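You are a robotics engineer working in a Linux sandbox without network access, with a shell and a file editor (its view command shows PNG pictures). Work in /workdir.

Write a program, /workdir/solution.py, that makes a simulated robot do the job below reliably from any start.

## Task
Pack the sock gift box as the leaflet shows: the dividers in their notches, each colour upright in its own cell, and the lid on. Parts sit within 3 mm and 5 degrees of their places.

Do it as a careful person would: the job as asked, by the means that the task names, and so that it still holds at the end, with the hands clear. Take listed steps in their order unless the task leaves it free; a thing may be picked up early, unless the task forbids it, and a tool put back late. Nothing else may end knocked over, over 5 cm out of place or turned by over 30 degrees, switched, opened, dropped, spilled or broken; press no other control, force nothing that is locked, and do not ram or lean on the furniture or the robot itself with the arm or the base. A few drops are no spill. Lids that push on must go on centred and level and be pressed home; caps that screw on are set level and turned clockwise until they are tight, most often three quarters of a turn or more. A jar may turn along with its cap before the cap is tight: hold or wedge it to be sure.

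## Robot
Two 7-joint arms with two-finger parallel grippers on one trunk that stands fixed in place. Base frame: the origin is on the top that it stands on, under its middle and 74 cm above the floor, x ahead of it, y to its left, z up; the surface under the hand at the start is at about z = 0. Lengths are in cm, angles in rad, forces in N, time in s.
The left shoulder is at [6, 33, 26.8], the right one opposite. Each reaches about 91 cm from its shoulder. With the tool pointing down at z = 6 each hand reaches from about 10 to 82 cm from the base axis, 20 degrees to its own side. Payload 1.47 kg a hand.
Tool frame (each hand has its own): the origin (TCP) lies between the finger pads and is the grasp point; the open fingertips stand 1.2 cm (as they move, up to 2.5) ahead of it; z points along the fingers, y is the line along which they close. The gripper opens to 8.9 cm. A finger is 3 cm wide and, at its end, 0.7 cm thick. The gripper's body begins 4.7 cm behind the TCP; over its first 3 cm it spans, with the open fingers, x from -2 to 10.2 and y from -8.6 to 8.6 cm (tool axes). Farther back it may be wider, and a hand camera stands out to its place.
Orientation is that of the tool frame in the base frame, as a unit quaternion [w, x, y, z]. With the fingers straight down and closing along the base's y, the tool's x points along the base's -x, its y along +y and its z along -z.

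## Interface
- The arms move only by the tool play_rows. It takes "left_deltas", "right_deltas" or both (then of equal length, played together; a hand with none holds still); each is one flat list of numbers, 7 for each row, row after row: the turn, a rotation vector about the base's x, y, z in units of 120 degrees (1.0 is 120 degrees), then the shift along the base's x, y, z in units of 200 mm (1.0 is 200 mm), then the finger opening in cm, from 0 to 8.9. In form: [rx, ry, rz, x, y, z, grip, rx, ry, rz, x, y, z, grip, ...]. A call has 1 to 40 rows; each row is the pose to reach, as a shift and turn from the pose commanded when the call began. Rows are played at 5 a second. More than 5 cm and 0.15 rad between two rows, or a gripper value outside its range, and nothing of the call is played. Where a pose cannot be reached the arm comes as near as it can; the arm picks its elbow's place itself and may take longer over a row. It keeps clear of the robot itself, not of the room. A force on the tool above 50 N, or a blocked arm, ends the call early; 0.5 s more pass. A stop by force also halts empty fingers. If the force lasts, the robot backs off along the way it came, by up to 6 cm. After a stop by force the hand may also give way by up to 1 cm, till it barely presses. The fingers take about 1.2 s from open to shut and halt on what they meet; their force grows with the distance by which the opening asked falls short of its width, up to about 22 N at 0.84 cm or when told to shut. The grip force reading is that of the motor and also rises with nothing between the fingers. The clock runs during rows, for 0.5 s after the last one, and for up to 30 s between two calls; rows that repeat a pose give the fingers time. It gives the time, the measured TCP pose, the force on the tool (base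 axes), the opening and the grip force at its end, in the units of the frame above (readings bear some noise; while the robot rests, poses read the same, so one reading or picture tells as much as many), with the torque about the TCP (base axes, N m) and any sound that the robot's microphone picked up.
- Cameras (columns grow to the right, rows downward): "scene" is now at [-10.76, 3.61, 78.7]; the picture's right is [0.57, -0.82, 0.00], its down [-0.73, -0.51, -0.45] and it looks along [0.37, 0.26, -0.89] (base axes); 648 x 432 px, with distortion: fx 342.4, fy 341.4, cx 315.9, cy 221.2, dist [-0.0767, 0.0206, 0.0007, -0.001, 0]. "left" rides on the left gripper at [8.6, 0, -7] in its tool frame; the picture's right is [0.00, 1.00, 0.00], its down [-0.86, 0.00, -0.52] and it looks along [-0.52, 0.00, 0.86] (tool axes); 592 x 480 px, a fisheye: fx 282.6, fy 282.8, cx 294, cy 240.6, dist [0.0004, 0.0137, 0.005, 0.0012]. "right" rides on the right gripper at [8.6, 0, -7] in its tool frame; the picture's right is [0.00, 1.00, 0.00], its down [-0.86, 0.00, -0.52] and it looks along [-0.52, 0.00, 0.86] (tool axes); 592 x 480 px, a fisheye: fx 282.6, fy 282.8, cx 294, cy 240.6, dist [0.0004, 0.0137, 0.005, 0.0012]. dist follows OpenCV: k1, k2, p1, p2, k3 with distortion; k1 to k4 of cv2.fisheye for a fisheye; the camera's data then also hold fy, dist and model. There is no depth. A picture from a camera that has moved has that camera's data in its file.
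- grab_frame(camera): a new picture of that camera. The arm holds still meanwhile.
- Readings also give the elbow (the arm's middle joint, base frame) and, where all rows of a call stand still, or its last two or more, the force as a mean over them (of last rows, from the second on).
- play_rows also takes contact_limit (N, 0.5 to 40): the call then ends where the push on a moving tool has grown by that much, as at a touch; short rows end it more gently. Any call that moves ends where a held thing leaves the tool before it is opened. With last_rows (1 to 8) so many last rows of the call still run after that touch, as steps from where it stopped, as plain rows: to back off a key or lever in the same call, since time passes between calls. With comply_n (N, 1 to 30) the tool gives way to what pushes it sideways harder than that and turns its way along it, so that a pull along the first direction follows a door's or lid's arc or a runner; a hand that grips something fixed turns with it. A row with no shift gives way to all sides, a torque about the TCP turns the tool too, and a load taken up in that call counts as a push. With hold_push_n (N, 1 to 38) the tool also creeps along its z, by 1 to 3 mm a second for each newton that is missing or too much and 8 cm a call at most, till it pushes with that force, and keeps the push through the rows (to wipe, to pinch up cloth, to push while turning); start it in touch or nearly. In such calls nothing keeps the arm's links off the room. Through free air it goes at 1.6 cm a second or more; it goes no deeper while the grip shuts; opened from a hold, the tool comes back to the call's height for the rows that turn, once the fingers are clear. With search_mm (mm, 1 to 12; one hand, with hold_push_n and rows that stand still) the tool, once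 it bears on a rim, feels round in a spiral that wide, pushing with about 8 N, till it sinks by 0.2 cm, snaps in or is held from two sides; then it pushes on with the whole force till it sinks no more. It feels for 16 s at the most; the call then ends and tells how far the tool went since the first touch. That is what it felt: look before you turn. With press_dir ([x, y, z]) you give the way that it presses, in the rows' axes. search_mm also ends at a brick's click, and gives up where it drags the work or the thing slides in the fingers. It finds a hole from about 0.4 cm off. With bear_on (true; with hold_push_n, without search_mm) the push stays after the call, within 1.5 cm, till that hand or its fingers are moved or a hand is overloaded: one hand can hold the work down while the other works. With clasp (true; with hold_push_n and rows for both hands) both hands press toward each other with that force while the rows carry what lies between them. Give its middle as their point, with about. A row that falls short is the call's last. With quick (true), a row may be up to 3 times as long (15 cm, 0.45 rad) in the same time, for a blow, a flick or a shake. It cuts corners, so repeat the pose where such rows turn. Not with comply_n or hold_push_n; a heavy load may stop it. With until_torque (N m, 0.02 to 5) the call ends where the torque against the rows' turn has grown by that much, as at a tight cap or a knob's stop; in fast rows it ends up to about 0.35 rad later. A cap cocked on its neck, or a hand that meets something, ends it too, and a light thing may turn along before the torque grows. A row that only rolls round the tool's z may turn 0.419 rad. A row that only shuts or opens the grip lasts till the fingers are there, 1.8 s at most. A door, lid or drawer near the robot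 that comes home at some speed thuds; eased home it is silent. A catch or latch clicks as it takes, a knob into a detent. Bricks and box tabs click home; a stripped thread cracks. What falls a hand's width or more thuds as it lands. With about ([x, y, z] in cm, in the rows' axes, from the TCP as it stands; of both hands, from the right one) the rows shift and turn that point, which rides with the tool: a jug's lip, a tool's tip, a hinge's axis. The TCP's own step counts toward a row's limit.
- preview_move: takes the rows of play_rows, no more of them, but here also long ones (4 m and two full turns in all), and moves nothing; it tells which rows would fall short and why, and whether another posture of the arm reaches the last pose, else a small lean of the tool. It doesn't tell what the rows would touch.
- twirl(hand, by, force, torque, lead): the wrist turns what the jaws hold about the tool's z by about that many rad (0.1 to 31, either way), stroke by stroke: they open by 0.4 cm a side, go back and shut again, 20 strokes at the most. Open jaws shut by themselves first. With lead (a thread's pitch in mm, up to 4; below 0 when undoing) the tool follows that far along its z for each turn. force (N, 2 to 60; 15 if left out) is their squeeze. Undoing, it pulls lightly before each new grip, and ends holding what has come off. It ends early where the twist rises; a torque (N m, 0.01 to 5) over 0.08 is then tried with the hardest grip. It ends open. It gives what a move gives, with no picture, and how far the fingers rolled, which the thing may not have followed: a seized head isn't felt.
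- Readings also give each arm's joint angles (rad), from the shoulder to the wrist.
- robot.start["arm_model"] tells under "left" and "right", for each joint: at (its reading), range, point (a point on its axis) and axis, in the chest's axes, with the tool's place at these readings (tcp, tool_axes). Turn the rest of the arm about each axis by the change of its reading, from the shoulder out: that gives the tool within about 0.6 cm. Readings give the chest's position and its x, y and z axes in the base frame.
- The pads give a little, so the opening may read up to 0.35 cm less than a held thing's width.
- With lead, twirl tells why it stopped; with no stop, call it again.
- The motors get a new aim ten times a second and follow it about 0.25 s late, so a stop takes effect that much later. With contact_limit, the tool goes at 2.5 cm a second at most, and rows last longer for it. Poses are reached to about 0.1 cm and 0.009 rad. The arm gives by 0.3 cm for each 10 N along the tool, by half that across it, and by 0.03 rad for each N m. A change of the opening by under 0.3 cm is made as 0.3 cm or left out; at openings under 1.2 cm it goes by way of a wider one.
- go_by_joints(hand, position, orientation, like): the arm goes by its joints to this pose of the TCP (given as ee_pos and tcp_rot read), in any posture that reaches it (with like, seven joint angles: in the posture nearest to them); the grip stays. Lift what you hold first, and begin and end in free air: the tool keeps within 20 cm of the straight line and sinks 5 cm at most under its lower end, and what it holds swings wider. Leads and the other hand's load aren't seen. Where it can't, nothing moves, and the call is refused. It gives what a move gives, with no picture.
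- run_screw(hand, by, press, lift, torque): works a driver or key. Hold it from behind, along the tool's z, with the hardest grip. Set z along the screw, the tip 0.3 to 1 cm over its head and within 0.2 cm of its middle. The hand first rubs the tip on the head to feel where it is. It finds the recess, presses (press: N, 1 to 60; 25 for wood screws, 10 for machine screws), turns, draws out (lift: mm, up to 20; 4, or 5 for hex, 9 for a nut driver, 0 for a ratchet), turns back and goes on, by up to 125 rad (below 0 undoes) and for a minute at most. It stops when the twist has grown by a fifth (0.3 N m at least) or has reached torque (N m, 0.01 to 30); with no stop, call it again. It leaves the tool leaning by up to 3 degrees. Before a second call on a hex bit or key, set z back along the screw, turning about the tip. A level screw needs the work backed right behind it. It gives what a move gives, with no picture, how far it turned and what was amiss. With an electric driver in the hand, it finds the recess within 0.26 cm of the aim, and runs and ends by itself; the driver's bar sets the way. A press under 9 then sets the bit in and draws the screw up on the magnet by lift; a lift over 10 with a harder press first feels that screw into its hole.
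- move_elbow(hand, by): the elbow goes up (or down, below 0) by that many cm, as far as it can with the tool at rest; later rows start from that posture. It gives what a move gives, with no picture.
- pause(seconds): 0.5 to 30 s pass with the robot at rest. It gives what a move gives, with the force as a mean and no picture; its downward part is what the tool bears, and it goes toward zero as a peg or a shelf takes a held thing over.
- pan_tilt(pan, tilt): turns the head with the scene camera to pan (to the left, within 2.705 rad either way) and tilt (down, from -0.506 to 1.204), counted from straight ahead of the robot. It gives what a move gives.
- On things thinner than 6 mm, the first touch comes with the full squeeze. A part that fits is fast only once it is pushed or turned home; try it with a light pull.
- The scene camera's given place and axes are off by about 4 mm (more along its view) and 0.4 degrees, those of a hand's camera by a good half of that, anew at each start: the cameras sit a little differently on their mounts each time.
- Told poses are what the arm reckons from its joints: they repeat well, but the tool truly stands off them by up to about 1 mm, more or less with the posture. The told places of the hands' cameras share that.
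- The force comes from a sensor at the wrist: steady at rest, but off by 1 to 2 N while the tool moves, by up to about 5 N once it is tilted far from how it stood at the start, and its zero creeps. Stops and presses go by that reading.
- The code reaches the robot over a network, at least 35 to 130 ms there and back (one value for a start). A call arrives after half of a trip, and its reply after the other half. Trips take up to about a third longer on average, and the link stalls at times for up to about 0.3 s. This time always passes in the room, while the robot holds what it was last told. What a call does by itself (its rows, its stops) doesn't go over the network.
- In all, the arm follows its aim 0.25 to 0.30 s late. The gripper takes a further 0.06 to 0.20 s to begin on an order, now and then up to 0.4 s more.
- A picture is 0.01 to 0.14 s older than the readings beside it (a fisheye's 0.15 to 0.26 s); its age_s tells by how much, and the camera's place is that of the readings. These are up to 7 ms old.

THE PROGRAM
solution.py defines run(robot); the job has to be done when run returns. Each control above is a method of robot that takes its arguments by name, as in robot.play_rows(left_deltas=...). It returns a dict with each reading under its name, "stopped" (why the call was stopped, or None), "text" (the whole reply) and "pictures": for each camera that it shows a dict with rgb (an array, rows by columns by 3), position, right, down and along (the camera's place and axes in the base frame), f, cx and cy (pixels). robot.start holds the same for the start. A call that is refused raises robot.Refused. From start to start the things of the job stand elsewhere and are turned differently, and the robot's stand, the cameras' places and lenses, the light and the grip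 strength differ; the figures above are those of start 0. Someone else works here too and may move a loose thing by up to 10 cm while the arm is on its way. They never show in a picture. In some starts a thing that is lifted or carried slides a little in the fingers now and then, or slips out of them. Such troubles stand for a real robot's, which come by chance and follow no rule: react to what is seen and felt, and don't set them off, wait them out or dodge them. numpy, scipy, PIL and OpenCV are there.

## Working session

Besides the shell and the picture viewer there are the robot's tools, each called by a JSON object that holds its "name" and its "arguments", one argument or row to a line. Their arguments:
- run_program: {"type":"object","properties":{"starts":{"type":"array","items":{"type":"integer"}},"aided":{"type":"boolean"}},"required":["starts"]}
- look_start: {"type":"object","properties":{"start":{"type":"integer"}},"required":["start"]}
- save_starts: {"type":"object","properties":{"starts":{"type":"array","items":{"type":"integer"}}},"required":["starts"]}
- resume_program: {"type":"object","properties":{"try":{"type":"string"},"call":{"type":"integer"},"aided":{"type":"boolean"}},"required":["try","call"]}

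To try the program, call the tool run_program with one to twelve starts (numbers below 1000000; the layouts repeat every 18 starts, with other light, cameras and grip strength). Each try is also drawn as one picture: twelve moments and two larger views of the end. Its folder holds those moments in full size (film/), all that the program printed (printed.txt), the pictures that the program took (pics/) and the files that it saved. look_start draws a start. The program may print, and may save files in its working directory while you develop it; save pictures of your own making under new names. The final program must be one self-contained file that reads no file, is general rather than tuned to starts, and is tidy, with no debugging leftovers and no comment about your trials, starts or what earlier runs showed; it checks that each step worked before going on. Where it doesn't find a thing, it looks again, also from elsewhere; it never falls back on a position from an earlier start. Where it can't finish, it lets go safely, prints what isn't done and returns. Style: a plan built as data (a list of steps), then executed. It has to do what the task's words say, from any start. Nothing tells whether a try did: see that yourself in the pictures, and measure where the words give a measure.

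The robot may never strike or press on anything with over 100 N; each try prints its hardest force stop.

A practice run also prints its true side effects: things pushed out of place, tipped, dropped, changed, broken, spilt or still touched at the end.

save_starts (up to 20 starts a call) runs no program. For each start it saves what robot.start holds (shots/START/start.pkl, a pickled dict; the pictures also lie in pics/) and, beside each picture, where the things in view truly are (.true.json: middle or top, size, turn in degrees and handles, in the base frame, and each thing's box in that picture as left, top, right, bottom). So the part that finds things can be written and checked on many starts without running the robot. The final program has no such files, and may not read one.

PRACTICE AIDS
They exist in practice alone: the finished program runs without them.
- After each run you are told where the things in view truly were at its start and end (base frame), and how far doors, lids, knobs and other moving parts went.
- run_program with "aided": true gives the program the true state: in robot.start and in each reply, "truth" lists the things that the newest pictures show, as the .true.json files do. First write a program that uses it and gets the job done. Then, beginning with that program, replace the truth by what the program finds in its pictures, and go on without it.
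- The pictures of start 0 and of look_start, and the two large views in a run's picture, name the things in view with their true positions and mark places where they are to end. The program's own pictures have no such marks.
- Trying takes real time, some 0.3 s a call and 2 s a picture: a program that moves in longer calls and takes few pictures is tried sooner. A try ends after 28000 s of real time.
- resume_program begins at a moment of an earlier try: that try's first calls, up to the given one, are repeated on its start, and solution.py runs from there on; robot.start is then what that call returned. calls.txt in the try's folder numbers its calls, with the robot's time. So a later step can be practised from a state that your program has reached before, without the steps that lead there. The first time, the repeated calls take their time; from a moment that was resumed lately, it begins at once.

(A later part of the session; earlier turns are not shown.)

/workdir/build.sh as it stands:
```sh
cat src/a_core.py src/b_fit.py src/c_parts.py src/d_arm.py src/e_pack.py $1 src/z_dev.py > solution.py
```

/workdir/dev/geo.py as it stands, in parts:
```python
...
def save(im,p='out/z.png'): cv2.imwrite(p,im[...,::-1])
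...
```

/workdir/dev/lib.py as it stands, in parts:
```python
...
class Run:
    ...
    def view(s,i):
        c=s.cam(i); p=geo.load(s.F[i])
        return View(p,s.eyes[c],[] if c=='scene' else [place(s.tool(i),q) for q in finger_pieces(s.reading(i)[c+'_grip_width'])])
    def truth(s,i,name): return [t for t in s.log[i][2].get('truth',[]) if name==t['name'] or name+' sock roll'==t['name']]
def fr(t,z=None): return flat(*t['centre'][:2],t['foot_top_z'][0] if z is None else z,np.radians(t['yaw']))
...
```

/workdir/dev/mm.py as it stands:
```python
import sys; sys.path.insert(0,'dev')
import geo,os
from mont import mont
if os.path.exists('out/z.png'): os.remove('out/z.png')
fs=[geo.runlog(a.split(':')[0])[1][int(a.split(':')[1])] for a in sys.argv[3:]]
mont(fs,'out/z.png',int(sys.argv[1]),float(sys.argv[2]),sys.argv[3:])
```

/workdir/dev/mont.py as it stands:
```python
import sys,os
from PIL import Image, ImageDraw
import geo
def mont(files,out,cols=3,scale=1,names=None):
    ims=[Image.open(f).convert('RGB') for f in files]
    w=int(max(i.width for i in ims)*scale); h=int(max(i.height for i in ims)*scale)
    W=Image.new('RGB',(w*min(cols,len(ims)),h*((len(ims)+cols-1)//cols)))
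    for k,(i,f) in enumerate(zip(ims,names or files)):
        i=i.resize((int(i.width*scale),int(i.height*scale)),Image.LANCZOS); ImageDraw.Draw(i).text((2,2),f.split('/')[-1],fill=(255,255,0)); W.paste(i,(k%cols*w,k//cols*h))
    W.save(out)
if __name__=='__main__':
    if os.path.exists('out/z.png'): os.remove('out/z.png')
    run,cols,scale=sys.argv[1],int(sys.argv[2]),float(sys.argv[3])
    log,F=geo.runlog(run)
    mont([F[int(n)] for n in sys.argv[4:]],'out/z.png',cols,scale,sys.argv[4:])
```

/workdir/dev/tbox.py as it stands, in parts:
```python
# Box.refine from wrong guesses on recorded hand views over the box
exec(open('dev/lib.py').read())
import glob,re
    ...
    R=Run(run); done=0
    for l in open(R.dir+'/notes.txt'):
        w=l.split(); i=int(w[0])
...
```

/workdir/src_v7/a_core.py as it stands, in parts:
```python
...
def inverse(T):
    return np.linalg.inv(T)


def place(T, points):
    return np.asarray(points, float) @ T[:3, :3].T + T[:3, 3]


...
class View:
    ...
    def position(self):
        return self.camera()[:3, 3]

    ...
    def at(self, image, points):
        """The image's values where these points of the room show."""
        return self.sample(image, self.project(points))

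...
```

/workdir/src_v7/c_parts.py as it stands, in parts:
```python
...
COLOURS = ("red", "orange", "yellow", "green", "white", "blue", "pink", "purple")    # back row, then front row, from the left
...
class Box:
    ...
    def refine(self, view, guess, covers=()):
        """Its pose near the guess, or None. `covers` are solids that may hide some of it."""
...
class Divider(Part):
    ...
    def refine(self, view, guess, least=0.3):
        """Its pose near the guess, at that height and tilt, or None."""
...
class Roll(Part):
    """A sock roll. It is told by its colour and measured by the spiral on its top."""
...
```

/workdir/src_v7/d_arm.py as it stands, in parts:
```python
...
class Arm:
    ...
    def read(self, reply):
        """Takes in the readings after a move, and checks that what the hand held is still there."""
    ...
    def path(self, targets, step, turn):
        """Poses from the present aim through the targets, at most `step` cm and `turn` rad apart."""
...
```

```bash
cd /workdir; python dev/mm.py 3 0.8 33_69:238 33_69:243 33_69:251 33_70:313 33_70:332 33_70:336
```

```text
(no output)
```

View /workdir/out/z.png

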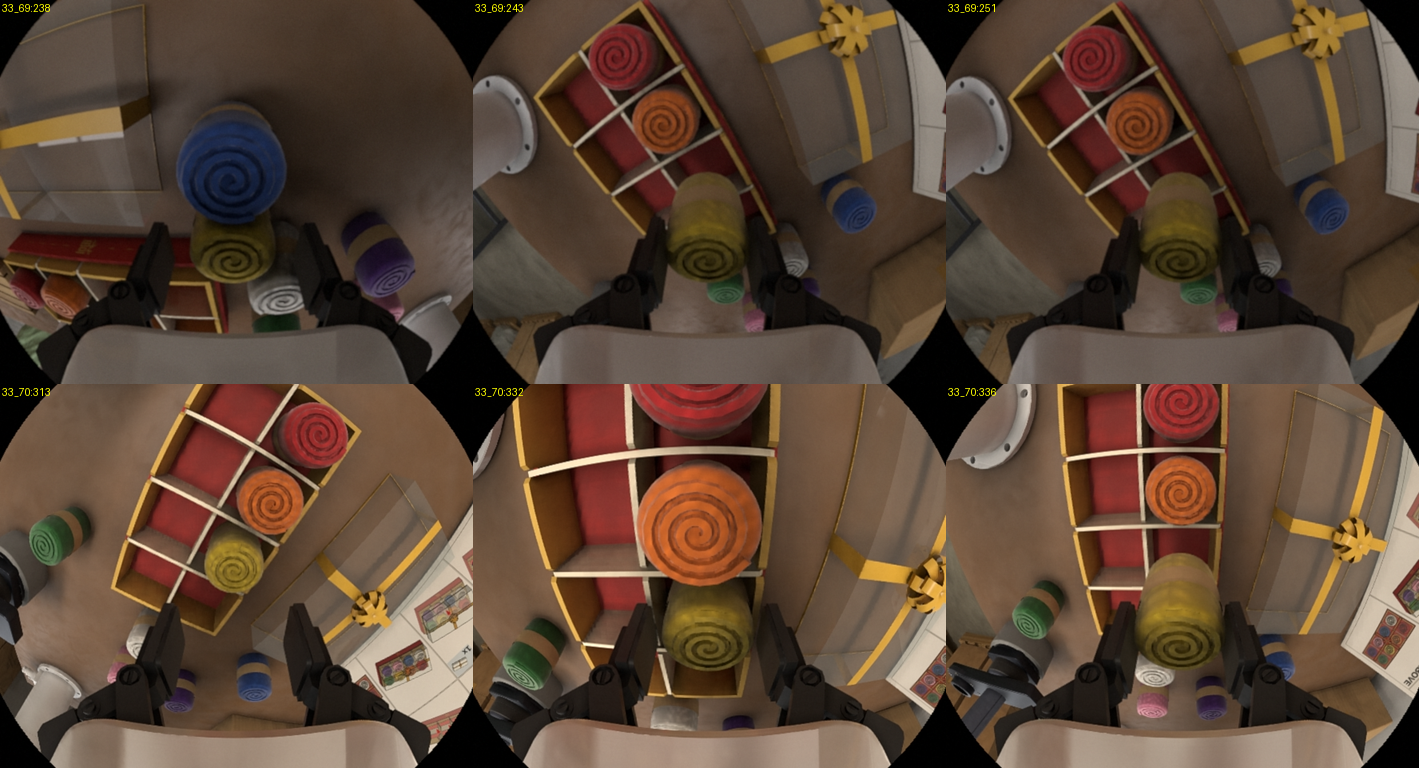

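```bash
cd /workdir; cat src/z_dev.py | head -150; cat dev/geo.py | head -60; ls runs | sed 's/_start.*//' | sort | uniq -c | tail -15
```

```text
# ---- development only
import pickle as _pickle, time as _time
class _Note:
    r = None; lines = []; seeks = []; hook = None; limit = 900
    def __call__(s, *a):
        if s.r is not None: s.lines.append(' '.join([str(len(s.r._log) - 1)] + [str(x).replace('array', '').replace('np.float64', '') for x in a]))
    def eyes(s, p): _pickle.dump({c: (e.mount, e.table) for c, e in dict(left=p.left.eye, right=p.right.eye, scene=p.eye).items()}, open('eyes.pkl', 'wb'))
    def backdrop(s, p): cv2.imwrite('backdrop.png', np.uint8(np.clip(p.backdrop * 20 + 128, 0, 255))[::-1, ::-1])
    def preview(s, arm, a, b): s('  preview fails', arm.name, arm.polar(a), arm.polar(b), s.r._log[-1][2]['text'][22:150])
    def truth(s, part, P):
        c = place(P, [0, 0, dict(Divider=1.9, Roll=3.1, Lid=3.2)[type(part).__name__]])
        L = [t for l in s.r._log[-3:] if isinstance(l[2], dict) for t in l[2].get('truth', []) if part.name.replace(' roll', '') in t['name']]
        if not L: return ''
        t = min(L[::-1], key=lambda t: np.linalg.norm(c - t['centre']))
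        return f"err {c - t['centre']} tilt {t['tilt']} vs {np.degrees(tilt_of(P)):.1f}"
    def in_hand(s, part, arm, P, G):
        D = inverse(arm.tool) @ P @ inverse(G); a = np.degrees(turn_of(D)[1])
        s('  SLID' if abs(a) > 1.5 or abs(D[2, 3]) > .25 else '  in hand', D[:3, 3], '%.1f' % a, s.truth(part, P))
    def check(s, part, seat, P):
        s('  check', None if P is None else ((inverse(seat) @ P)[:3, 3], s.truth(part, P)))
    def seek(s, p, part, views, site):
        T = [(t['centre'], t['yaw'], t['tilt']) for t in s.r.truth if part.name.replace(' roll', '') in t['name'] and np.linalg.norm(np.subtract(t['centre'], site)[:2]) < 25 and t['centre'][2] != 2.3]
        P = part.pose
        s('  SEEK', part.name, site, None if P is None else (place(P, [0, 0, dict(Divider=1.9, Roll=3.1, Lid=3.2)[type(part).__name__]]), round(np.degrees(tilt_of(P)))), 'truth', T)
        s.seeks.append(dict(n=len(views), i=len(s.r._log) - 1, name=part.name, site=site, others=p.others(part), box=p.box.pose)); _pickle.dump(s.seeks, open('seeks.pkl', 'wb'))
note = _Note()
class _Logged:
    def __init__(s, robot):
        s._r, s.start, s.Refused, s._log = robot, robot.start, robot.Refused, []
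        s.truth = {}
        if 'arm_model' not in s.start:
            s.start = dict(robot.pause(seconds=0.5), arm_model={h: dict(point=[[6, y, -26.8]]) for h, y in (('left', 33), ('right', -33))})
        s._note('start', {}, s.start)
    def _note(s, name, kw, rep):
        s._log.append((name, kw, {k: ({c: {a: b for a, b in p.items() if a != 'rgb'} for c, p in v.items()} if k == 'pictures' else v) for k, v in rep.items()}))
        if rep.get('truth'): s.truth = rep['truth']
    def __getattr__(s, name):
        def call(**kw):
            if len(s._log) > note.limit: raise SystemError('too many calls')
            try:
                rep = (note.hook and note.hook(s._r, name, kw)) or getattr(s._r, name)(**kw)
            except s.Refused as e:
                s._log.append((name, kw, str(e))); raise
            s._note(name, kw, rep)
            return rep
        return call
_run = run
def run(robot):
    np.set_printoptions(precision=2, suppress=True, linewidth=200)
    note.r = r = _Logged(robot); note.lines = []; note.seeks = []
    try:
        _run(r)
    finally:
        _pickle.dump(r._log, open('log.pkl', 'wb')); open('notes.txt', 'w').write('\n'.join(note.lines) + '\n')
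        print('cpu %.0f' % _time.process_time())
import numpy as np, cv2, json, pickle
def proj(cam,P):
    P=np.asarray(P,float); d=P-np.array(cam['position'])
    x=d@np.array(cam['right']); y=d@np.array(cam['down']); z=d@np.array(cam['along'])
    k=cam['dist']
    if cam['model']=='fisheye':
        r=np.hypot(x,y); th=np.arctan2(r,z); t2=th*th
        td=th*(1+t2*(k[0]+t2*(k[1]+t2*(k[2]+t2*k[3]))))
        s=td/np.maximum(r,1e-9); u,v=x*s,y*s
    else:
        a,b=x/z,y/z; r2=a*a+b*b; s=1+r2*(k[0]+r2*(k[1]+r2*k[4]))
        u=a*s+2*k[2]*a*b+k[3]*(r2+2*a*a); v=b*s+k[2]*(r2+2*b*b)+2*k[3]*a*b
    return np.stack([cam['f']*u+cam['cx'],cam['fy']*v+cam['cy']],-1)
def rect(cam,o,eu,ev,w,h,res):
    u,v=np.meshgrid((np.arange(int(w/res))+.5)*res-w/2,(np.arange(int(h/res))+.5)*res-h/2)
    P=np.array(o)+u[...,None]*np.array(eu)+v[...,None]*np.array(ev)
    m=proj(cam,P).astype(np.float32)
    return cv2.remap(cam['rgb'],m[...,0],m[...,1],cv2.INTER_CUBIC)
def load(path):
    from PIL import Image
    c=json.load(open(path[:-4]+'.json')); c['rgb']=np.array(Image.open(path).convert('RGB')); return c
def grid(im,w,h,res,step=1):
    im=im.copy()
    for x in np.arange(-int(w/2),w/2,step):
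        u=int(round((x+w/2)/res)); cv2.line(im,(u,0),(u,12),(0,255,255),1); cv2.putText(im,f'{x:g}',(u+2,22),0,.35,(0,255,255))
        for y in np.arange(-int(h/2),h/2,step):
            v=int(round((y+h/2)/res)); cv2.circle(im,(u,v),1,(0,255,255),-1)
    for y in np.arange(-int(h/2),h/2,step):
        v=int(round((y+h/2)/res)); cv2.line(im,(0,v),(12,v),(0,255,255),1); cv2.putText(im,f'{y:g}',(14,v+4),0,.35,(0,255,255))
    return im
def save(im,p='out/z.png'): cv2.imwrite(p,im[...,::-1])
def truth(s):
    T={}
    for c in ['scene','left','right']:
        for x in json.load(open(f'shots/{s}/pics/000_{c}.true.json'))['things']: T[(x['name'],tuple(x['centre']))]=x
    return list(T.values())
def start(s): return pickle.load(open(f'shots/{s}/start.pkl','rb'))
import glob, os
def rundir(run):
    a,_,b=str(run).partition('_'); return glob.glob(f'runs/{int(a):03d}_start'+(b or '*'))[0]
def runlog(run):
    d=rundir(run); log=pickle.load(open(d+'/log.pkl','rb'))
    files=sorted([f for f in glob.glob(d+'/pics/*.png') if not os.path.basename(f).startswith('000')],key=lambda f:int(os.path.basename(f).split('_')[0]))
    idx=[i for i,l in enumerate(log) if l[0]=='grab_frame' and isinstance(l[2],dict)]
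    if len(idx)!=len(files): print('count differs',len(idx),len(files))
    return log,dict(zip(idx[::-1],files[::-1]))
      6 019
      6 020
      8 021
      6 022
      4 023
     12 024
      8 025
     12 026
     12 027
      1 028
      4 029
     12 030
      1 031
      1 032
     10 033
```

```bash
cd /workdir; cat src/a_core.py; cat src/d_arm.py
```

```text
"""Packs the sock gift box as its leaflet shows: the long divider, the three short ones, eight rolls by colour, and the lid.

Every part is found in the pictures and measured again just before it is gripped. Over the box it is measured in the
hand, together with the box, then lowered by touch, and checked in its seat. A step that fails looks afresh and tries
again; a part that has slipped is sought from several sides and stood up from hand to hand.

Lengths are in cm, angles in rad, and poses are 4 x 4 matrices in the base frame."""

import itertools

import cv2
import numpy as np
from scipy.ndimage import uniform_filter
from scipy.spatial.transform import Rotation

# ---------------------------------------------------------------- geometry

X, Y, Z = np.eye(3)


def unit(v):
    return v / np.maximum(np.linalg.norm(v, axis=-1, keepdims=True), 1e-9)


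def wrap(angle, period=2 * np.pi):
    return (angle + period / 2) % period - period / 2


def pose(shift=(0, 0, 0), turn=(0, 0, 0)):
    """A 4 x 4 pose from a shift and a rotation vector."""
    T = np.eye(4)
    T[:3, :3] = cv2.Rodrigues(np.array(turn, float))[0]
    T[:3, 3] = shift
    return T


def flat(x, y, z=0.0, yaw=0.0):
    return pose((x, y, z), (0, 0, yaw))


def inverse(T):
    return np.linalg.inv(T)


def place(T, points):
    return np.asarray(points, float) @ T[:3, :3].T + T[:3, 3]


def place_all(poses, points):
    """The points as each of many poses places them."""
    return points @ poses[:, :3, :3].transpose(0, 2, 1) + poses[:, None, :3, 3]


def changed(T, frame, changes):
    """T shifted and turned in that frame by each row of `changes`."""
    steps = np.tile(np.eye(4), (len(changes), 1, 1))
    steps[:, :3, 3], steps[:, :3, :3] = changes[:, :3], Rotation.from_rotvec(changes[:, 3:]).as_matrix()
    return frame @ steps @ inverse(frame) @ T


def turn_of(T):
    return Rotation.from_matrix(T[:3, :3]).as_rotvec()


def yaw_of(T):
    return np.arctan2(T[1, 0], T[0, 0])


def tilt_of(T):
    """The angle between T's z axis and straight up."""
    return np.arccos(np.clip(T[2, 2], -1, 1))


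def raised(T, by):
    return pose((0, 0, by)) @ T


def backed(T, by):
    return T @ pose((0, 0, -by))


def apart(A, B):
    """Distance (cm) and angle (rad) between two poses."""
    return np.linalg.norm(A[:3, 3] - B[:3, 3]), np.linalg.norm(turn_of(A @ inverse(B)))


def turned_alike(A, B):
    return (A[:3, :3] * B[:3, :3]).sum() > 1 + 2 * np.cos(0.4)


def between(A, B, share):
    change = inverse(A) @ B
    return A @ pose(share * change[:3, 3], share * turn_of(change))


def tool_down(x, y, z, heading=0.0, lean=0.0):
    """Fingers down; the hand camera looks along the heading, and the fingers lean that way."""
    return flat(x, y, z, heading) @ pose(turn=(0, np.pi - lean, 0))


def level_grid(height, step, centre=(25, 20), half=(33, 56)):
    """Points of a level plane, by default over the table in front of the robot; rows run along x, columns along y."""
    xs, ys = (c + step * np.arange(-round(h / step), round(h / step) + 1) for c, h in zip(centre, half))
    return np.stack(np.meshgrid(xs, ys, [height], indexing="ij"), -1)[:, :, 0]


GROUND = level_grid(0, 1)


def on_map(values, points):
    """What a map laid out like GROUND holds under these points."""
    cells = np.int32(np.round(points[:, :2] - GROUND[0, 0, :2]))
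    return values[tuple(np.clip(cells, 0, np.subtract(values.shape, 1)).T)]


# ------------------------------------------------------------ the hand (cm, tool frame)

WIDE = 8.9      # the widest opening
WRIST = 25.0    # how far the wrist lies behind the grasp point
CLEAR = 17.0    # at this height of the grasp point, the fingers pass over everything


def lattice(*axes):
    return np.array(list(itertools.product(*axes)), float)


def fingertip(opening):
    return 2.5 - 1.3 * (max(opening, 0) / WIDE) ** 2.5


def finger_pieces(opening):
    """Points on the convex pieces of both fingers: tip, shank and link."""
    tip, inner, across = fingertip(opening), opening / 2, (-1.5, 0, 1.5)
    pieces = [lattice(across, (inner, inner + 0.7), (tip, tip - 0.9, tip - 1.7)),
              lattice(across, (inner, inner + 1.15), (tip - 1.7, tip - 3.3, tip - 5)),
              np.vstack([lattice(across, (inner + 0.3, inner + 1.9), [tip - 4.5]),
                         lattice(across, (inner + 0.3, max(5.5, inner + 4)), [-4.7])])]
    return [piece * [1, side, 1] for piece in pieces for side in (1, -1)]


HAND_BODY = np.vstack([lattice((-2, 2), (-8.6, -4, 0, 4, 8.6), (-4.7, -7.7)), lattice((6, 10.2), (-2.5, 2.5), (-4.7, -9)),
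                       lattice((-4, 4), (-4, 4), (-10, -17, -WRIST))])


# ------------------------------------------------------------------ pictures


class Eye:
    """What is learnt about one camera: how it sits on its mount and how it shows the table."""

    def __init__(self):
        self.mount = np.zeros(6)
        self.table = None


class View:
    """One picture. Its colours are taken relative to the table's, which cancels light and colour cast."""

    def __init__(self, picture, eye, fingers=()):
        self.lens, self.eye, self.on_hand = picture, eye, picture["model"] == "fisheye"
        self.told = np.eye(4)
        axes = np.array([picture["right"], picture["down"], picture["along"]], float).T
        self.told[:3, :3] = Rotation.from_matrix(axes).as_matrix()
        self.told[:3, 3] = picture["position"]
        raw = cv2.GaussianBlur(picture["rgb"].astype(np.float32), (0, 0), 0.6) + 1
        self.shows = self._unhidden(raw.shape[:2], fingers)
        self.rgb = raw / self._table_colour(raw)
        self.tone = self._tone(self.rgb)
        bright = np.log(self.rgb.sum(-1))
        self.relief = (bright - cv2.GaussianBlur(bright, (0, 0), 3)) * self.shows

    def _unhidden(self, shape, fingers):
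        """1 where the picture shows the room, 0 where it shows the camera's own hand or the rim of its lens."""
        shows = np.ones(shape, np.float32)
        for piece in fingers:
            cv2.fillConvexPoly(shows, cv2.convexHull(np.int32(self.project(piece).round())), 0)
        if self.on_hand:
            rows, columns = np.indices(shape)
            shows[np.hypot(columns - self.lens["cx"], rows - self.lens["cy"]) > 1.08 * self.lens["f"]] = 0
            shows[rows > self.lens["cy"] + 0.6 * self.lens["f"]] = 0
        return cv2.erode(shows, np.ones((7, 7)), borderValue=0)

    @staticmethod
    def _tone(rgb):
        """Log ratios red : green and green : blue, and log brightness."""
        r, g, b = np.moveaxis(np.log(rgb), -1, 0)
        return np.stack([r - g, g - b, (r + g + b) / 3], -1)

    def _table_colour(self, raw):
        eye = self.eye
        seen = self.at(raw, level_grid(0, 0.5, (28, 20), (26, 46))).reshape(-1, 3)
        seen = seen[seen.min(1) > 8]
        hue = self._tone(seen)[:, :2]
        if eye.table is None:
            browns = np.arange(0.12, 0.6, 0.02)
            count = cv2.GaussianBlur(np.histogram2d(*hue.T, bins=[browns, browns])[0], (0, 0), 1)
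            commonest = browns[list(np.unravel_index(count.argmax(), count.shape))] + 0.01
            eye.table = np.median(seen[np.abs(hue - commonest).max(1) < 0.05], 0)
        bare = seen[np.abs(hue - self._tone(eye.table)[:2]).max(1) < 0.06]
        gain = np.median(bare.sum(1)) / eye.table.sum() if len(bare) > 200 else 1.0
        return (eye.table * gain).astype(np.float32)

    def camera(self, mount=None):
        mount = self.eye.mount if mount is None else mount
        return self.told @ pose(mount[:3], mount[3:])

    def position(self):
        return self.camera()[:3, 3]

    def project(self, points, camera=None):
        camera = self.camera() if camera is None else camera
        x, y, z = np.moveaxis((points - camera[:3, 3]) @ camera[:3, :3], -1, 0)
        lens = self.lens
        k = lens["dist"]
        if lens["model"] == "fisheye":
            r = np.maximum(np.hypot(x, y), 1e-9)
            t = np.minimum(np.arctan2(r, z), 1.5)
            s = t * (1 + t ** 2 * (k[0] + t ** 2 * (k[1] + t ** 2 * (k[2] + t ** 2 * k[3])))) / r
            u, v = x * s, y * s
        else:
            a, b = x / np.maximum(z, 1e-3), y / np.maximum(z, 1e-3)
            r2 = np.minimum(a * a + b * b, 3.0)
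            s = 1 + r2 * (k[0] + r2 * (k[1] + r2 * k[4]))
            u = a * s + 2 * k[2] * a * b + k[3] * (r2 + 2 * a * a)
            v = b * s + k[2] * (r2 + 2 * b * b) + 2 * k[3] * a * b
        return np.stack([lens["f"] * u + lens["cx"], lens["fy"] * v + lens["cy"]], -1)

    @staticmethod
    def sample(image, pixels):
        grid = np.clip(pixels, -9, 2000).astype(np.float32)
        grid = grid.reshape(-1, pixels.shape[-2], 2)
        out = cv2.remap(image, grid, None, cv2.INTER_LINEAR)
        return out.reshape(pixels.shape[:-1] + image.shape[2:])

    def at(self, image, points):
        """The image's values where these points of the room show."""
        return self.sample(image, self.project(points))

    def from_above(self, image, height, step):
        """The image laid onto the level plane at that height."""
        return self.at(image, level_grid(height, step))

    def like(self, colour):
        """How well each pixel matches a colour, from 0 to 1."""
        mean, spread = TONES[colour]
        return self.shows * np.exp(-(((self.tone - np.float32(mean)) / np.float32(spread)) ** 2).sum(-1) ** 2 / 4)


# ------------------------------------------------------------------ the arms


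class Trouble(Exception):
    """Something did not go as planned; the step looks afresh and tries again."""


class Arm:
    """One arm. It moves in polar coordinates round its own base, so that the wrist never has to wind past its stop.

    `reach` is the range of the wrist's distance from the base, `twist` the middle of the range of the hand's
    heading, counted from the direction in which the arm points. It rests at the polar place `rest`, in the posture `rest_joints`."""

    def __init__(self, robot, name, reach, twist, rest, rest_joints):
        self.robot, self.name, self.reach, self.twist = robot, name, reach, twist
        self.base = np.add(robot.start["arm_model"][name]["point"][0], robot.start["chest position"])[:2]
        self.rest = self.from_polar([*rest, twist, 0, 0])
        self.eye = Eye()
        self.tool, self.holding, self.held_width = None, None, 0
        self.read(robot.start)
        self.aim, self.opening, self.rest_joints = self.tool, WIDE, rest_joints

    def read(self, reply):
        """Takes in the readings after a move, and checks that what the hand held is still there."""
        w, x, y, z = reply[self.name + "_tcp_rot"]
        before, self.tool = self.tool, pose(reply[self.name + "_ee_pos"], Rotation.from_quat([x, y, z, w]).as_rotvec())
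        self.width, self.joints = reply[self.name + "_grip_width"], reply[self.name + "_joint angles"]
        just_lost = self.holding and "left the tool" in (reply["stopped"] or "")
        if just_lost or self.holding and self.width < self.held_width / 2:
            lost, self.holding, self.aim = self.holding, None, self.tool
            lost.lose(self.tool if just_lost else before)
            note("SLIP", lost.name, self.name, self.tool[:3, 3])
            raise Trouble(f"the {lost.name} slipped from the fingers")

    def polar(self, tool):
        """Distance, direction, height, heading from that direction, and lean about two axes."""
        dx, dy = tool[:2, 3] - self.base
        direction = np.arctan2(dy, dx)
        turn = tool @ inverse(tool_down(0, 0, 0))
        heading = np.arctan2(turn[1, 0] - turn[0, 1], turn[0, 0] + turn[1, 1])
        lean = turn_of(flat(0, 0, 0, -heading) @ turn)[:2]
        return np.array([np.hypot(dx, dy), direction, tool[2, 3], self.twist + wrap(heading - direction - self.twist), *lean])

    def from_polar(self, p):
        x, y = self.base + p[0] * np.array([np.cos(p[1]), np.sin(p[1])])
        return flat(x, y, p[2], p[1] + p[3]) @ pose(turn=(p[4], p[5], 0)) @ tool_down(0, 0, 0)

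    def above(self, point, height, twist):
        """The pose over a point, or as near to it as the arm reaches with ease."""
        distance, direction = self.polar(tool_down(*point))[:2]
        distance = np.clip(distance, self.reach[0] + 7, self.reach[1] - 7)
        return self.from_polar([distance, direction, height, self.twist + twist, 0, 0])

    def strain(self, tool):
        """How awkward a pose is for the arm: 0 if easy, infinite if out of reach."""
        distance = np.linalg.norm(place(tool, -WRIST * Z)[:2] - self.base)
        spare = min(distance - self.reach[0], self.reach[1] - distance)
        wound = abs(self.polar(tool)[3] - self.twist)
        if spare < 0 or wound > 2.9:
            return np.inf
        return max(0, 1 - spare / 3) + max(0, wound - 2.2)

    def path(self, targets, step, turn):
        """Poses from the present aim through the targets, at most `step` cm and `turn` rad apart."""
        poses, a = [], self.polar(self.aim)
        for b in map(self.polar, targets):
            d = b - a
            length = np.linalg.norm([d[0], d[1] * max(a[0], b[0]), d[2]])
            angle = np.hypot(d[1] + d[3], np.hypot(d[4], d[5])) + abs(d[1] + d[3]) * np.hypot(d[4], d[5]) / 4
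            count = int(np.ceil(max(length / step, angle / turn, 1)))
            poses += [self.from_polar(a + d * k / count) for k in range(1, count + 1)]
            a = b
        return poses

    def rows(self, poses):
        values = [[*turn_of(T @ inverse(self.aim)) / np.radians(120), *(T[:3, 3] - self.aim[:3, 3]) / 20, self.opening]
                  for T in poses]
        return {self.name + "_deltas": np.ravel(values).tolist()}

    def reaches(self, *targets):
        """Whether the robot itself reckons that it can pass through these poses."""
        reply = self.robot.preview_move(**self.rows(self.path(targets, 25, 0.9)))
        return "fall short" not in reply["text"]

    def move(self, *targets, step=3.5, touch=None):
        """Moves through the targets and comes to rest; with `touch` (N) only until it meets something.
        Tells whether it arrived."""
        poses = self.path(targets, step, 0.12)
        poses += poses[-1:] * 2
        while poses:
            count = 40 if all(apart(T, self.aim)[1] < 2.8 for T in poses[:40]) else 23
            batch, poses = poses[:count], poses[count:]
            reply = self.robot.play_rows(**self.rows(batch), **({"contact_limit": touch} if touch else {}))
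            self.read(reply)
            if reply["stopped"] or any("out of reach" in key for key in reply):
                row = min(batch, key=lambda T: apart(T, self.tool)[0])
                on_line = touch and apart(row, self.tool)[0] < 0.5
                self.aim = raised(row, self.tool[2, 3] - row[2, 3]) if on_line else self.tool
                return False
            self.aim = batch[-1]
        if len(targets) > 1:
            self.aim = between(self.aim, self.tool, 0.25 if apart(self.aim, self.tool)[0] < 0.22 else 0.8)
        return True

    def over(self, target, height):
        """The way to a pose: up to that height, across, and down."""
        return [raised(T, max(0, height - T[2, 3])) for T in (self.aim, target)] + [target]

    def travel(self, target, height=CLEAR):
        if not self.move(*self.over(target, height)):
            raise Trouble(f"the {self.name} arm was stopped on its way")

    def feel_way(self, *targets):
        if not self.move(*targets, step=0.5, touch=5):
            raise Trouble(f"the {self.name} hand met something")

    def wipe(self, target, push):
        """Moves to the target while it pushes down with that force (N)."""
        self.read(self.robot.play_rows(**self.rows(self.path([self.aim] * 5 + [target] * 2, 0.5, 0.12)), hold_push_n=push))
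        self.aim = self.tool

    def set_opening(self, opening):
        self.opening, self.holding = opening, None
        self.move(self.aim)

    def grip(self, part, width):
        self.set_opening(0)
        found = self.width
        if abs(found - width) > 0.2:
            self.let_go(found + 1.5)
            raise Trouble(f"the grip on the {part.name} was {found} cm wide")
        self.holding, self.held_width = part, found

    def let_go(self, opening):
        """Eases the grip first, since a light thing can follow one finger through the first stroke."""
        self.set_opening(min(self.width + 0.4, WIDE))
        self.set_opening(min(opening, WIDE))

    def rise(self, height):
        if self.aim[2, 3] < height:
            self.move(raised(self.aim, height - self.aim[2, 3]), step=1.5)

    def take_posture(self, target, joints):
        x, y, z, w = Rotation.from_matrix(target[:3, :3]).as_quat()
        self.read(self.robot.go_by_joints(hand=self.name, position=target[:3, 3].tolist(),
                                          orientation=[float(v) for v in (w, x, y, z)], like=joints))
        self.aim = target if apart(target, self.tool)[0] < 0.3 else self.tool

    def rests(self):
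        return apart(self.aim, self.rest)[0] < 1

    def go_to_rest(self):
        """Out of the way, by its joints if the hand is level or cannot go straight. The elbow drifts as the arm works,
        so it also takes its first posture again."""
        if not self.rests() and (tilt_of(self.aim) < 2 or not self.move(*self.over(self.rest, CLEAR))):
            self.rise(33)
        if np.abs(np.subtract(self.joints, self.rest_joints)).max() > 0.3:
            self.take_posture(self.rest, self.rest_joints)

    def look(self):
        picture = self.robot.grab_frame(camera=self.name)["pictures"][self.name]
        return View(picture, self.eye, [place(self.tool, piece) for piece in finger_pieces(self.width)])
```

```bash
cd /workdir; sh build.sh; cat > dev/band.py <<'E'
exec(open('dev/lib.py').read())
import glob,re,pickle
cases=[]
for d in sorted(glob.glob('runs/02[4679]_start*')+glob.glob('runs/033_start*')):
    if not os.path.exists(d+'/notes.txt'): continue
    n=d[5:8]+'_'+d.split('start')[1]; last=None
    for l in open(d+'/notes.txt'):
        m=re.match(r'(\d+) +spiral ([\d.]+) (\w+)',l)
        if m: last=(int(m[1]),m[3])
        m=re.match(r'(\d+) +match ([-\d.]+)',l)
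        if m and last and (not cases or cases[-1][:2]!=(n,last[0]) or cases[-1][3]!=int(m[1])): cases.append((n,last[0],last[1],int(m[1]),float(m[2])))
print(len(cases)); pickle.dump(cases,open('out/cases.pkl','wb'))
print(np.percentile([c[4] for c in cases],[1,2,5,10,50]))
print([c for c in cases if c[4]<.7])
zs=np.arange(0.2,6.2,0.1); prof=collections.defaultdict(list); R=None
for n,i,col,j,m in cases[::3]:
    if m<.85: continue
    R=Run(n); v=R.view(i); t=R.truth(i,col)
    if not t: continue
    r=Roll(col,np.eye(4)); P=r.refine(v,fr(t[0]))
    if P is None: continue
    eye=place(inverse(P),v.position()); a0=np.arctan2(eye[1],eye[0])
    side=np.array([[(2.4*np.cos(a),2.4*np.sin(a),z) for a in a0+np.linspace(-.5,.5,7)] for z in zs])
    prof[col].append(v.at(v.tone,place(P,side)).mean(1))
pickle.dump(dict(prof),open('out/prof.pkl','wb'))
im=np.full((8*130,1500,3),255,np.uint8)
for k,col in enumerate(COLOURS):
    for p in prof[col]:
        for c in range(3):
            pts=np.column_stack([c*500+zs*78,k*130+65-p[:,c]*55]).astype(np.int32); cv2.polylines(im,[pts],False,[(200,0,0),(0,150,0),(0,0,200)][c],1)
    cv2.putText(im,col,(2,k*130+12),0,.5,(0,0,0))
for c in range(3):
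    for z in range(7): cv2.line(im,(c*500+z*78,0),(c*500+z*78,1040),(180,180,180))
geo.save(im)
E
python dev/band.py
```

```text
175
[0.344 0.365 0.534 0.75  0.9  ]
[('033_69', 238, 'yellow', 243, 0.3), ('033_69', 238, 'yellow', 251, 0.27), ('033_69', 282, 'yellow', 287, 0.36), ('033_69', 282, 'yellow', 296, 0.36), ('033_69', 327, 'yellow', 332, 0.37), ('033_70', 332, 'yellow', 336, 0.52), ('033_70', 332, 'yellow', 344, 0.52), ('033_70', 377, 'yellow', 381, 0.54), ('033_70', 377, 'yellow', 389, 0.52), ('033_70', 422, 'yellow', 426, 0.52)]
```

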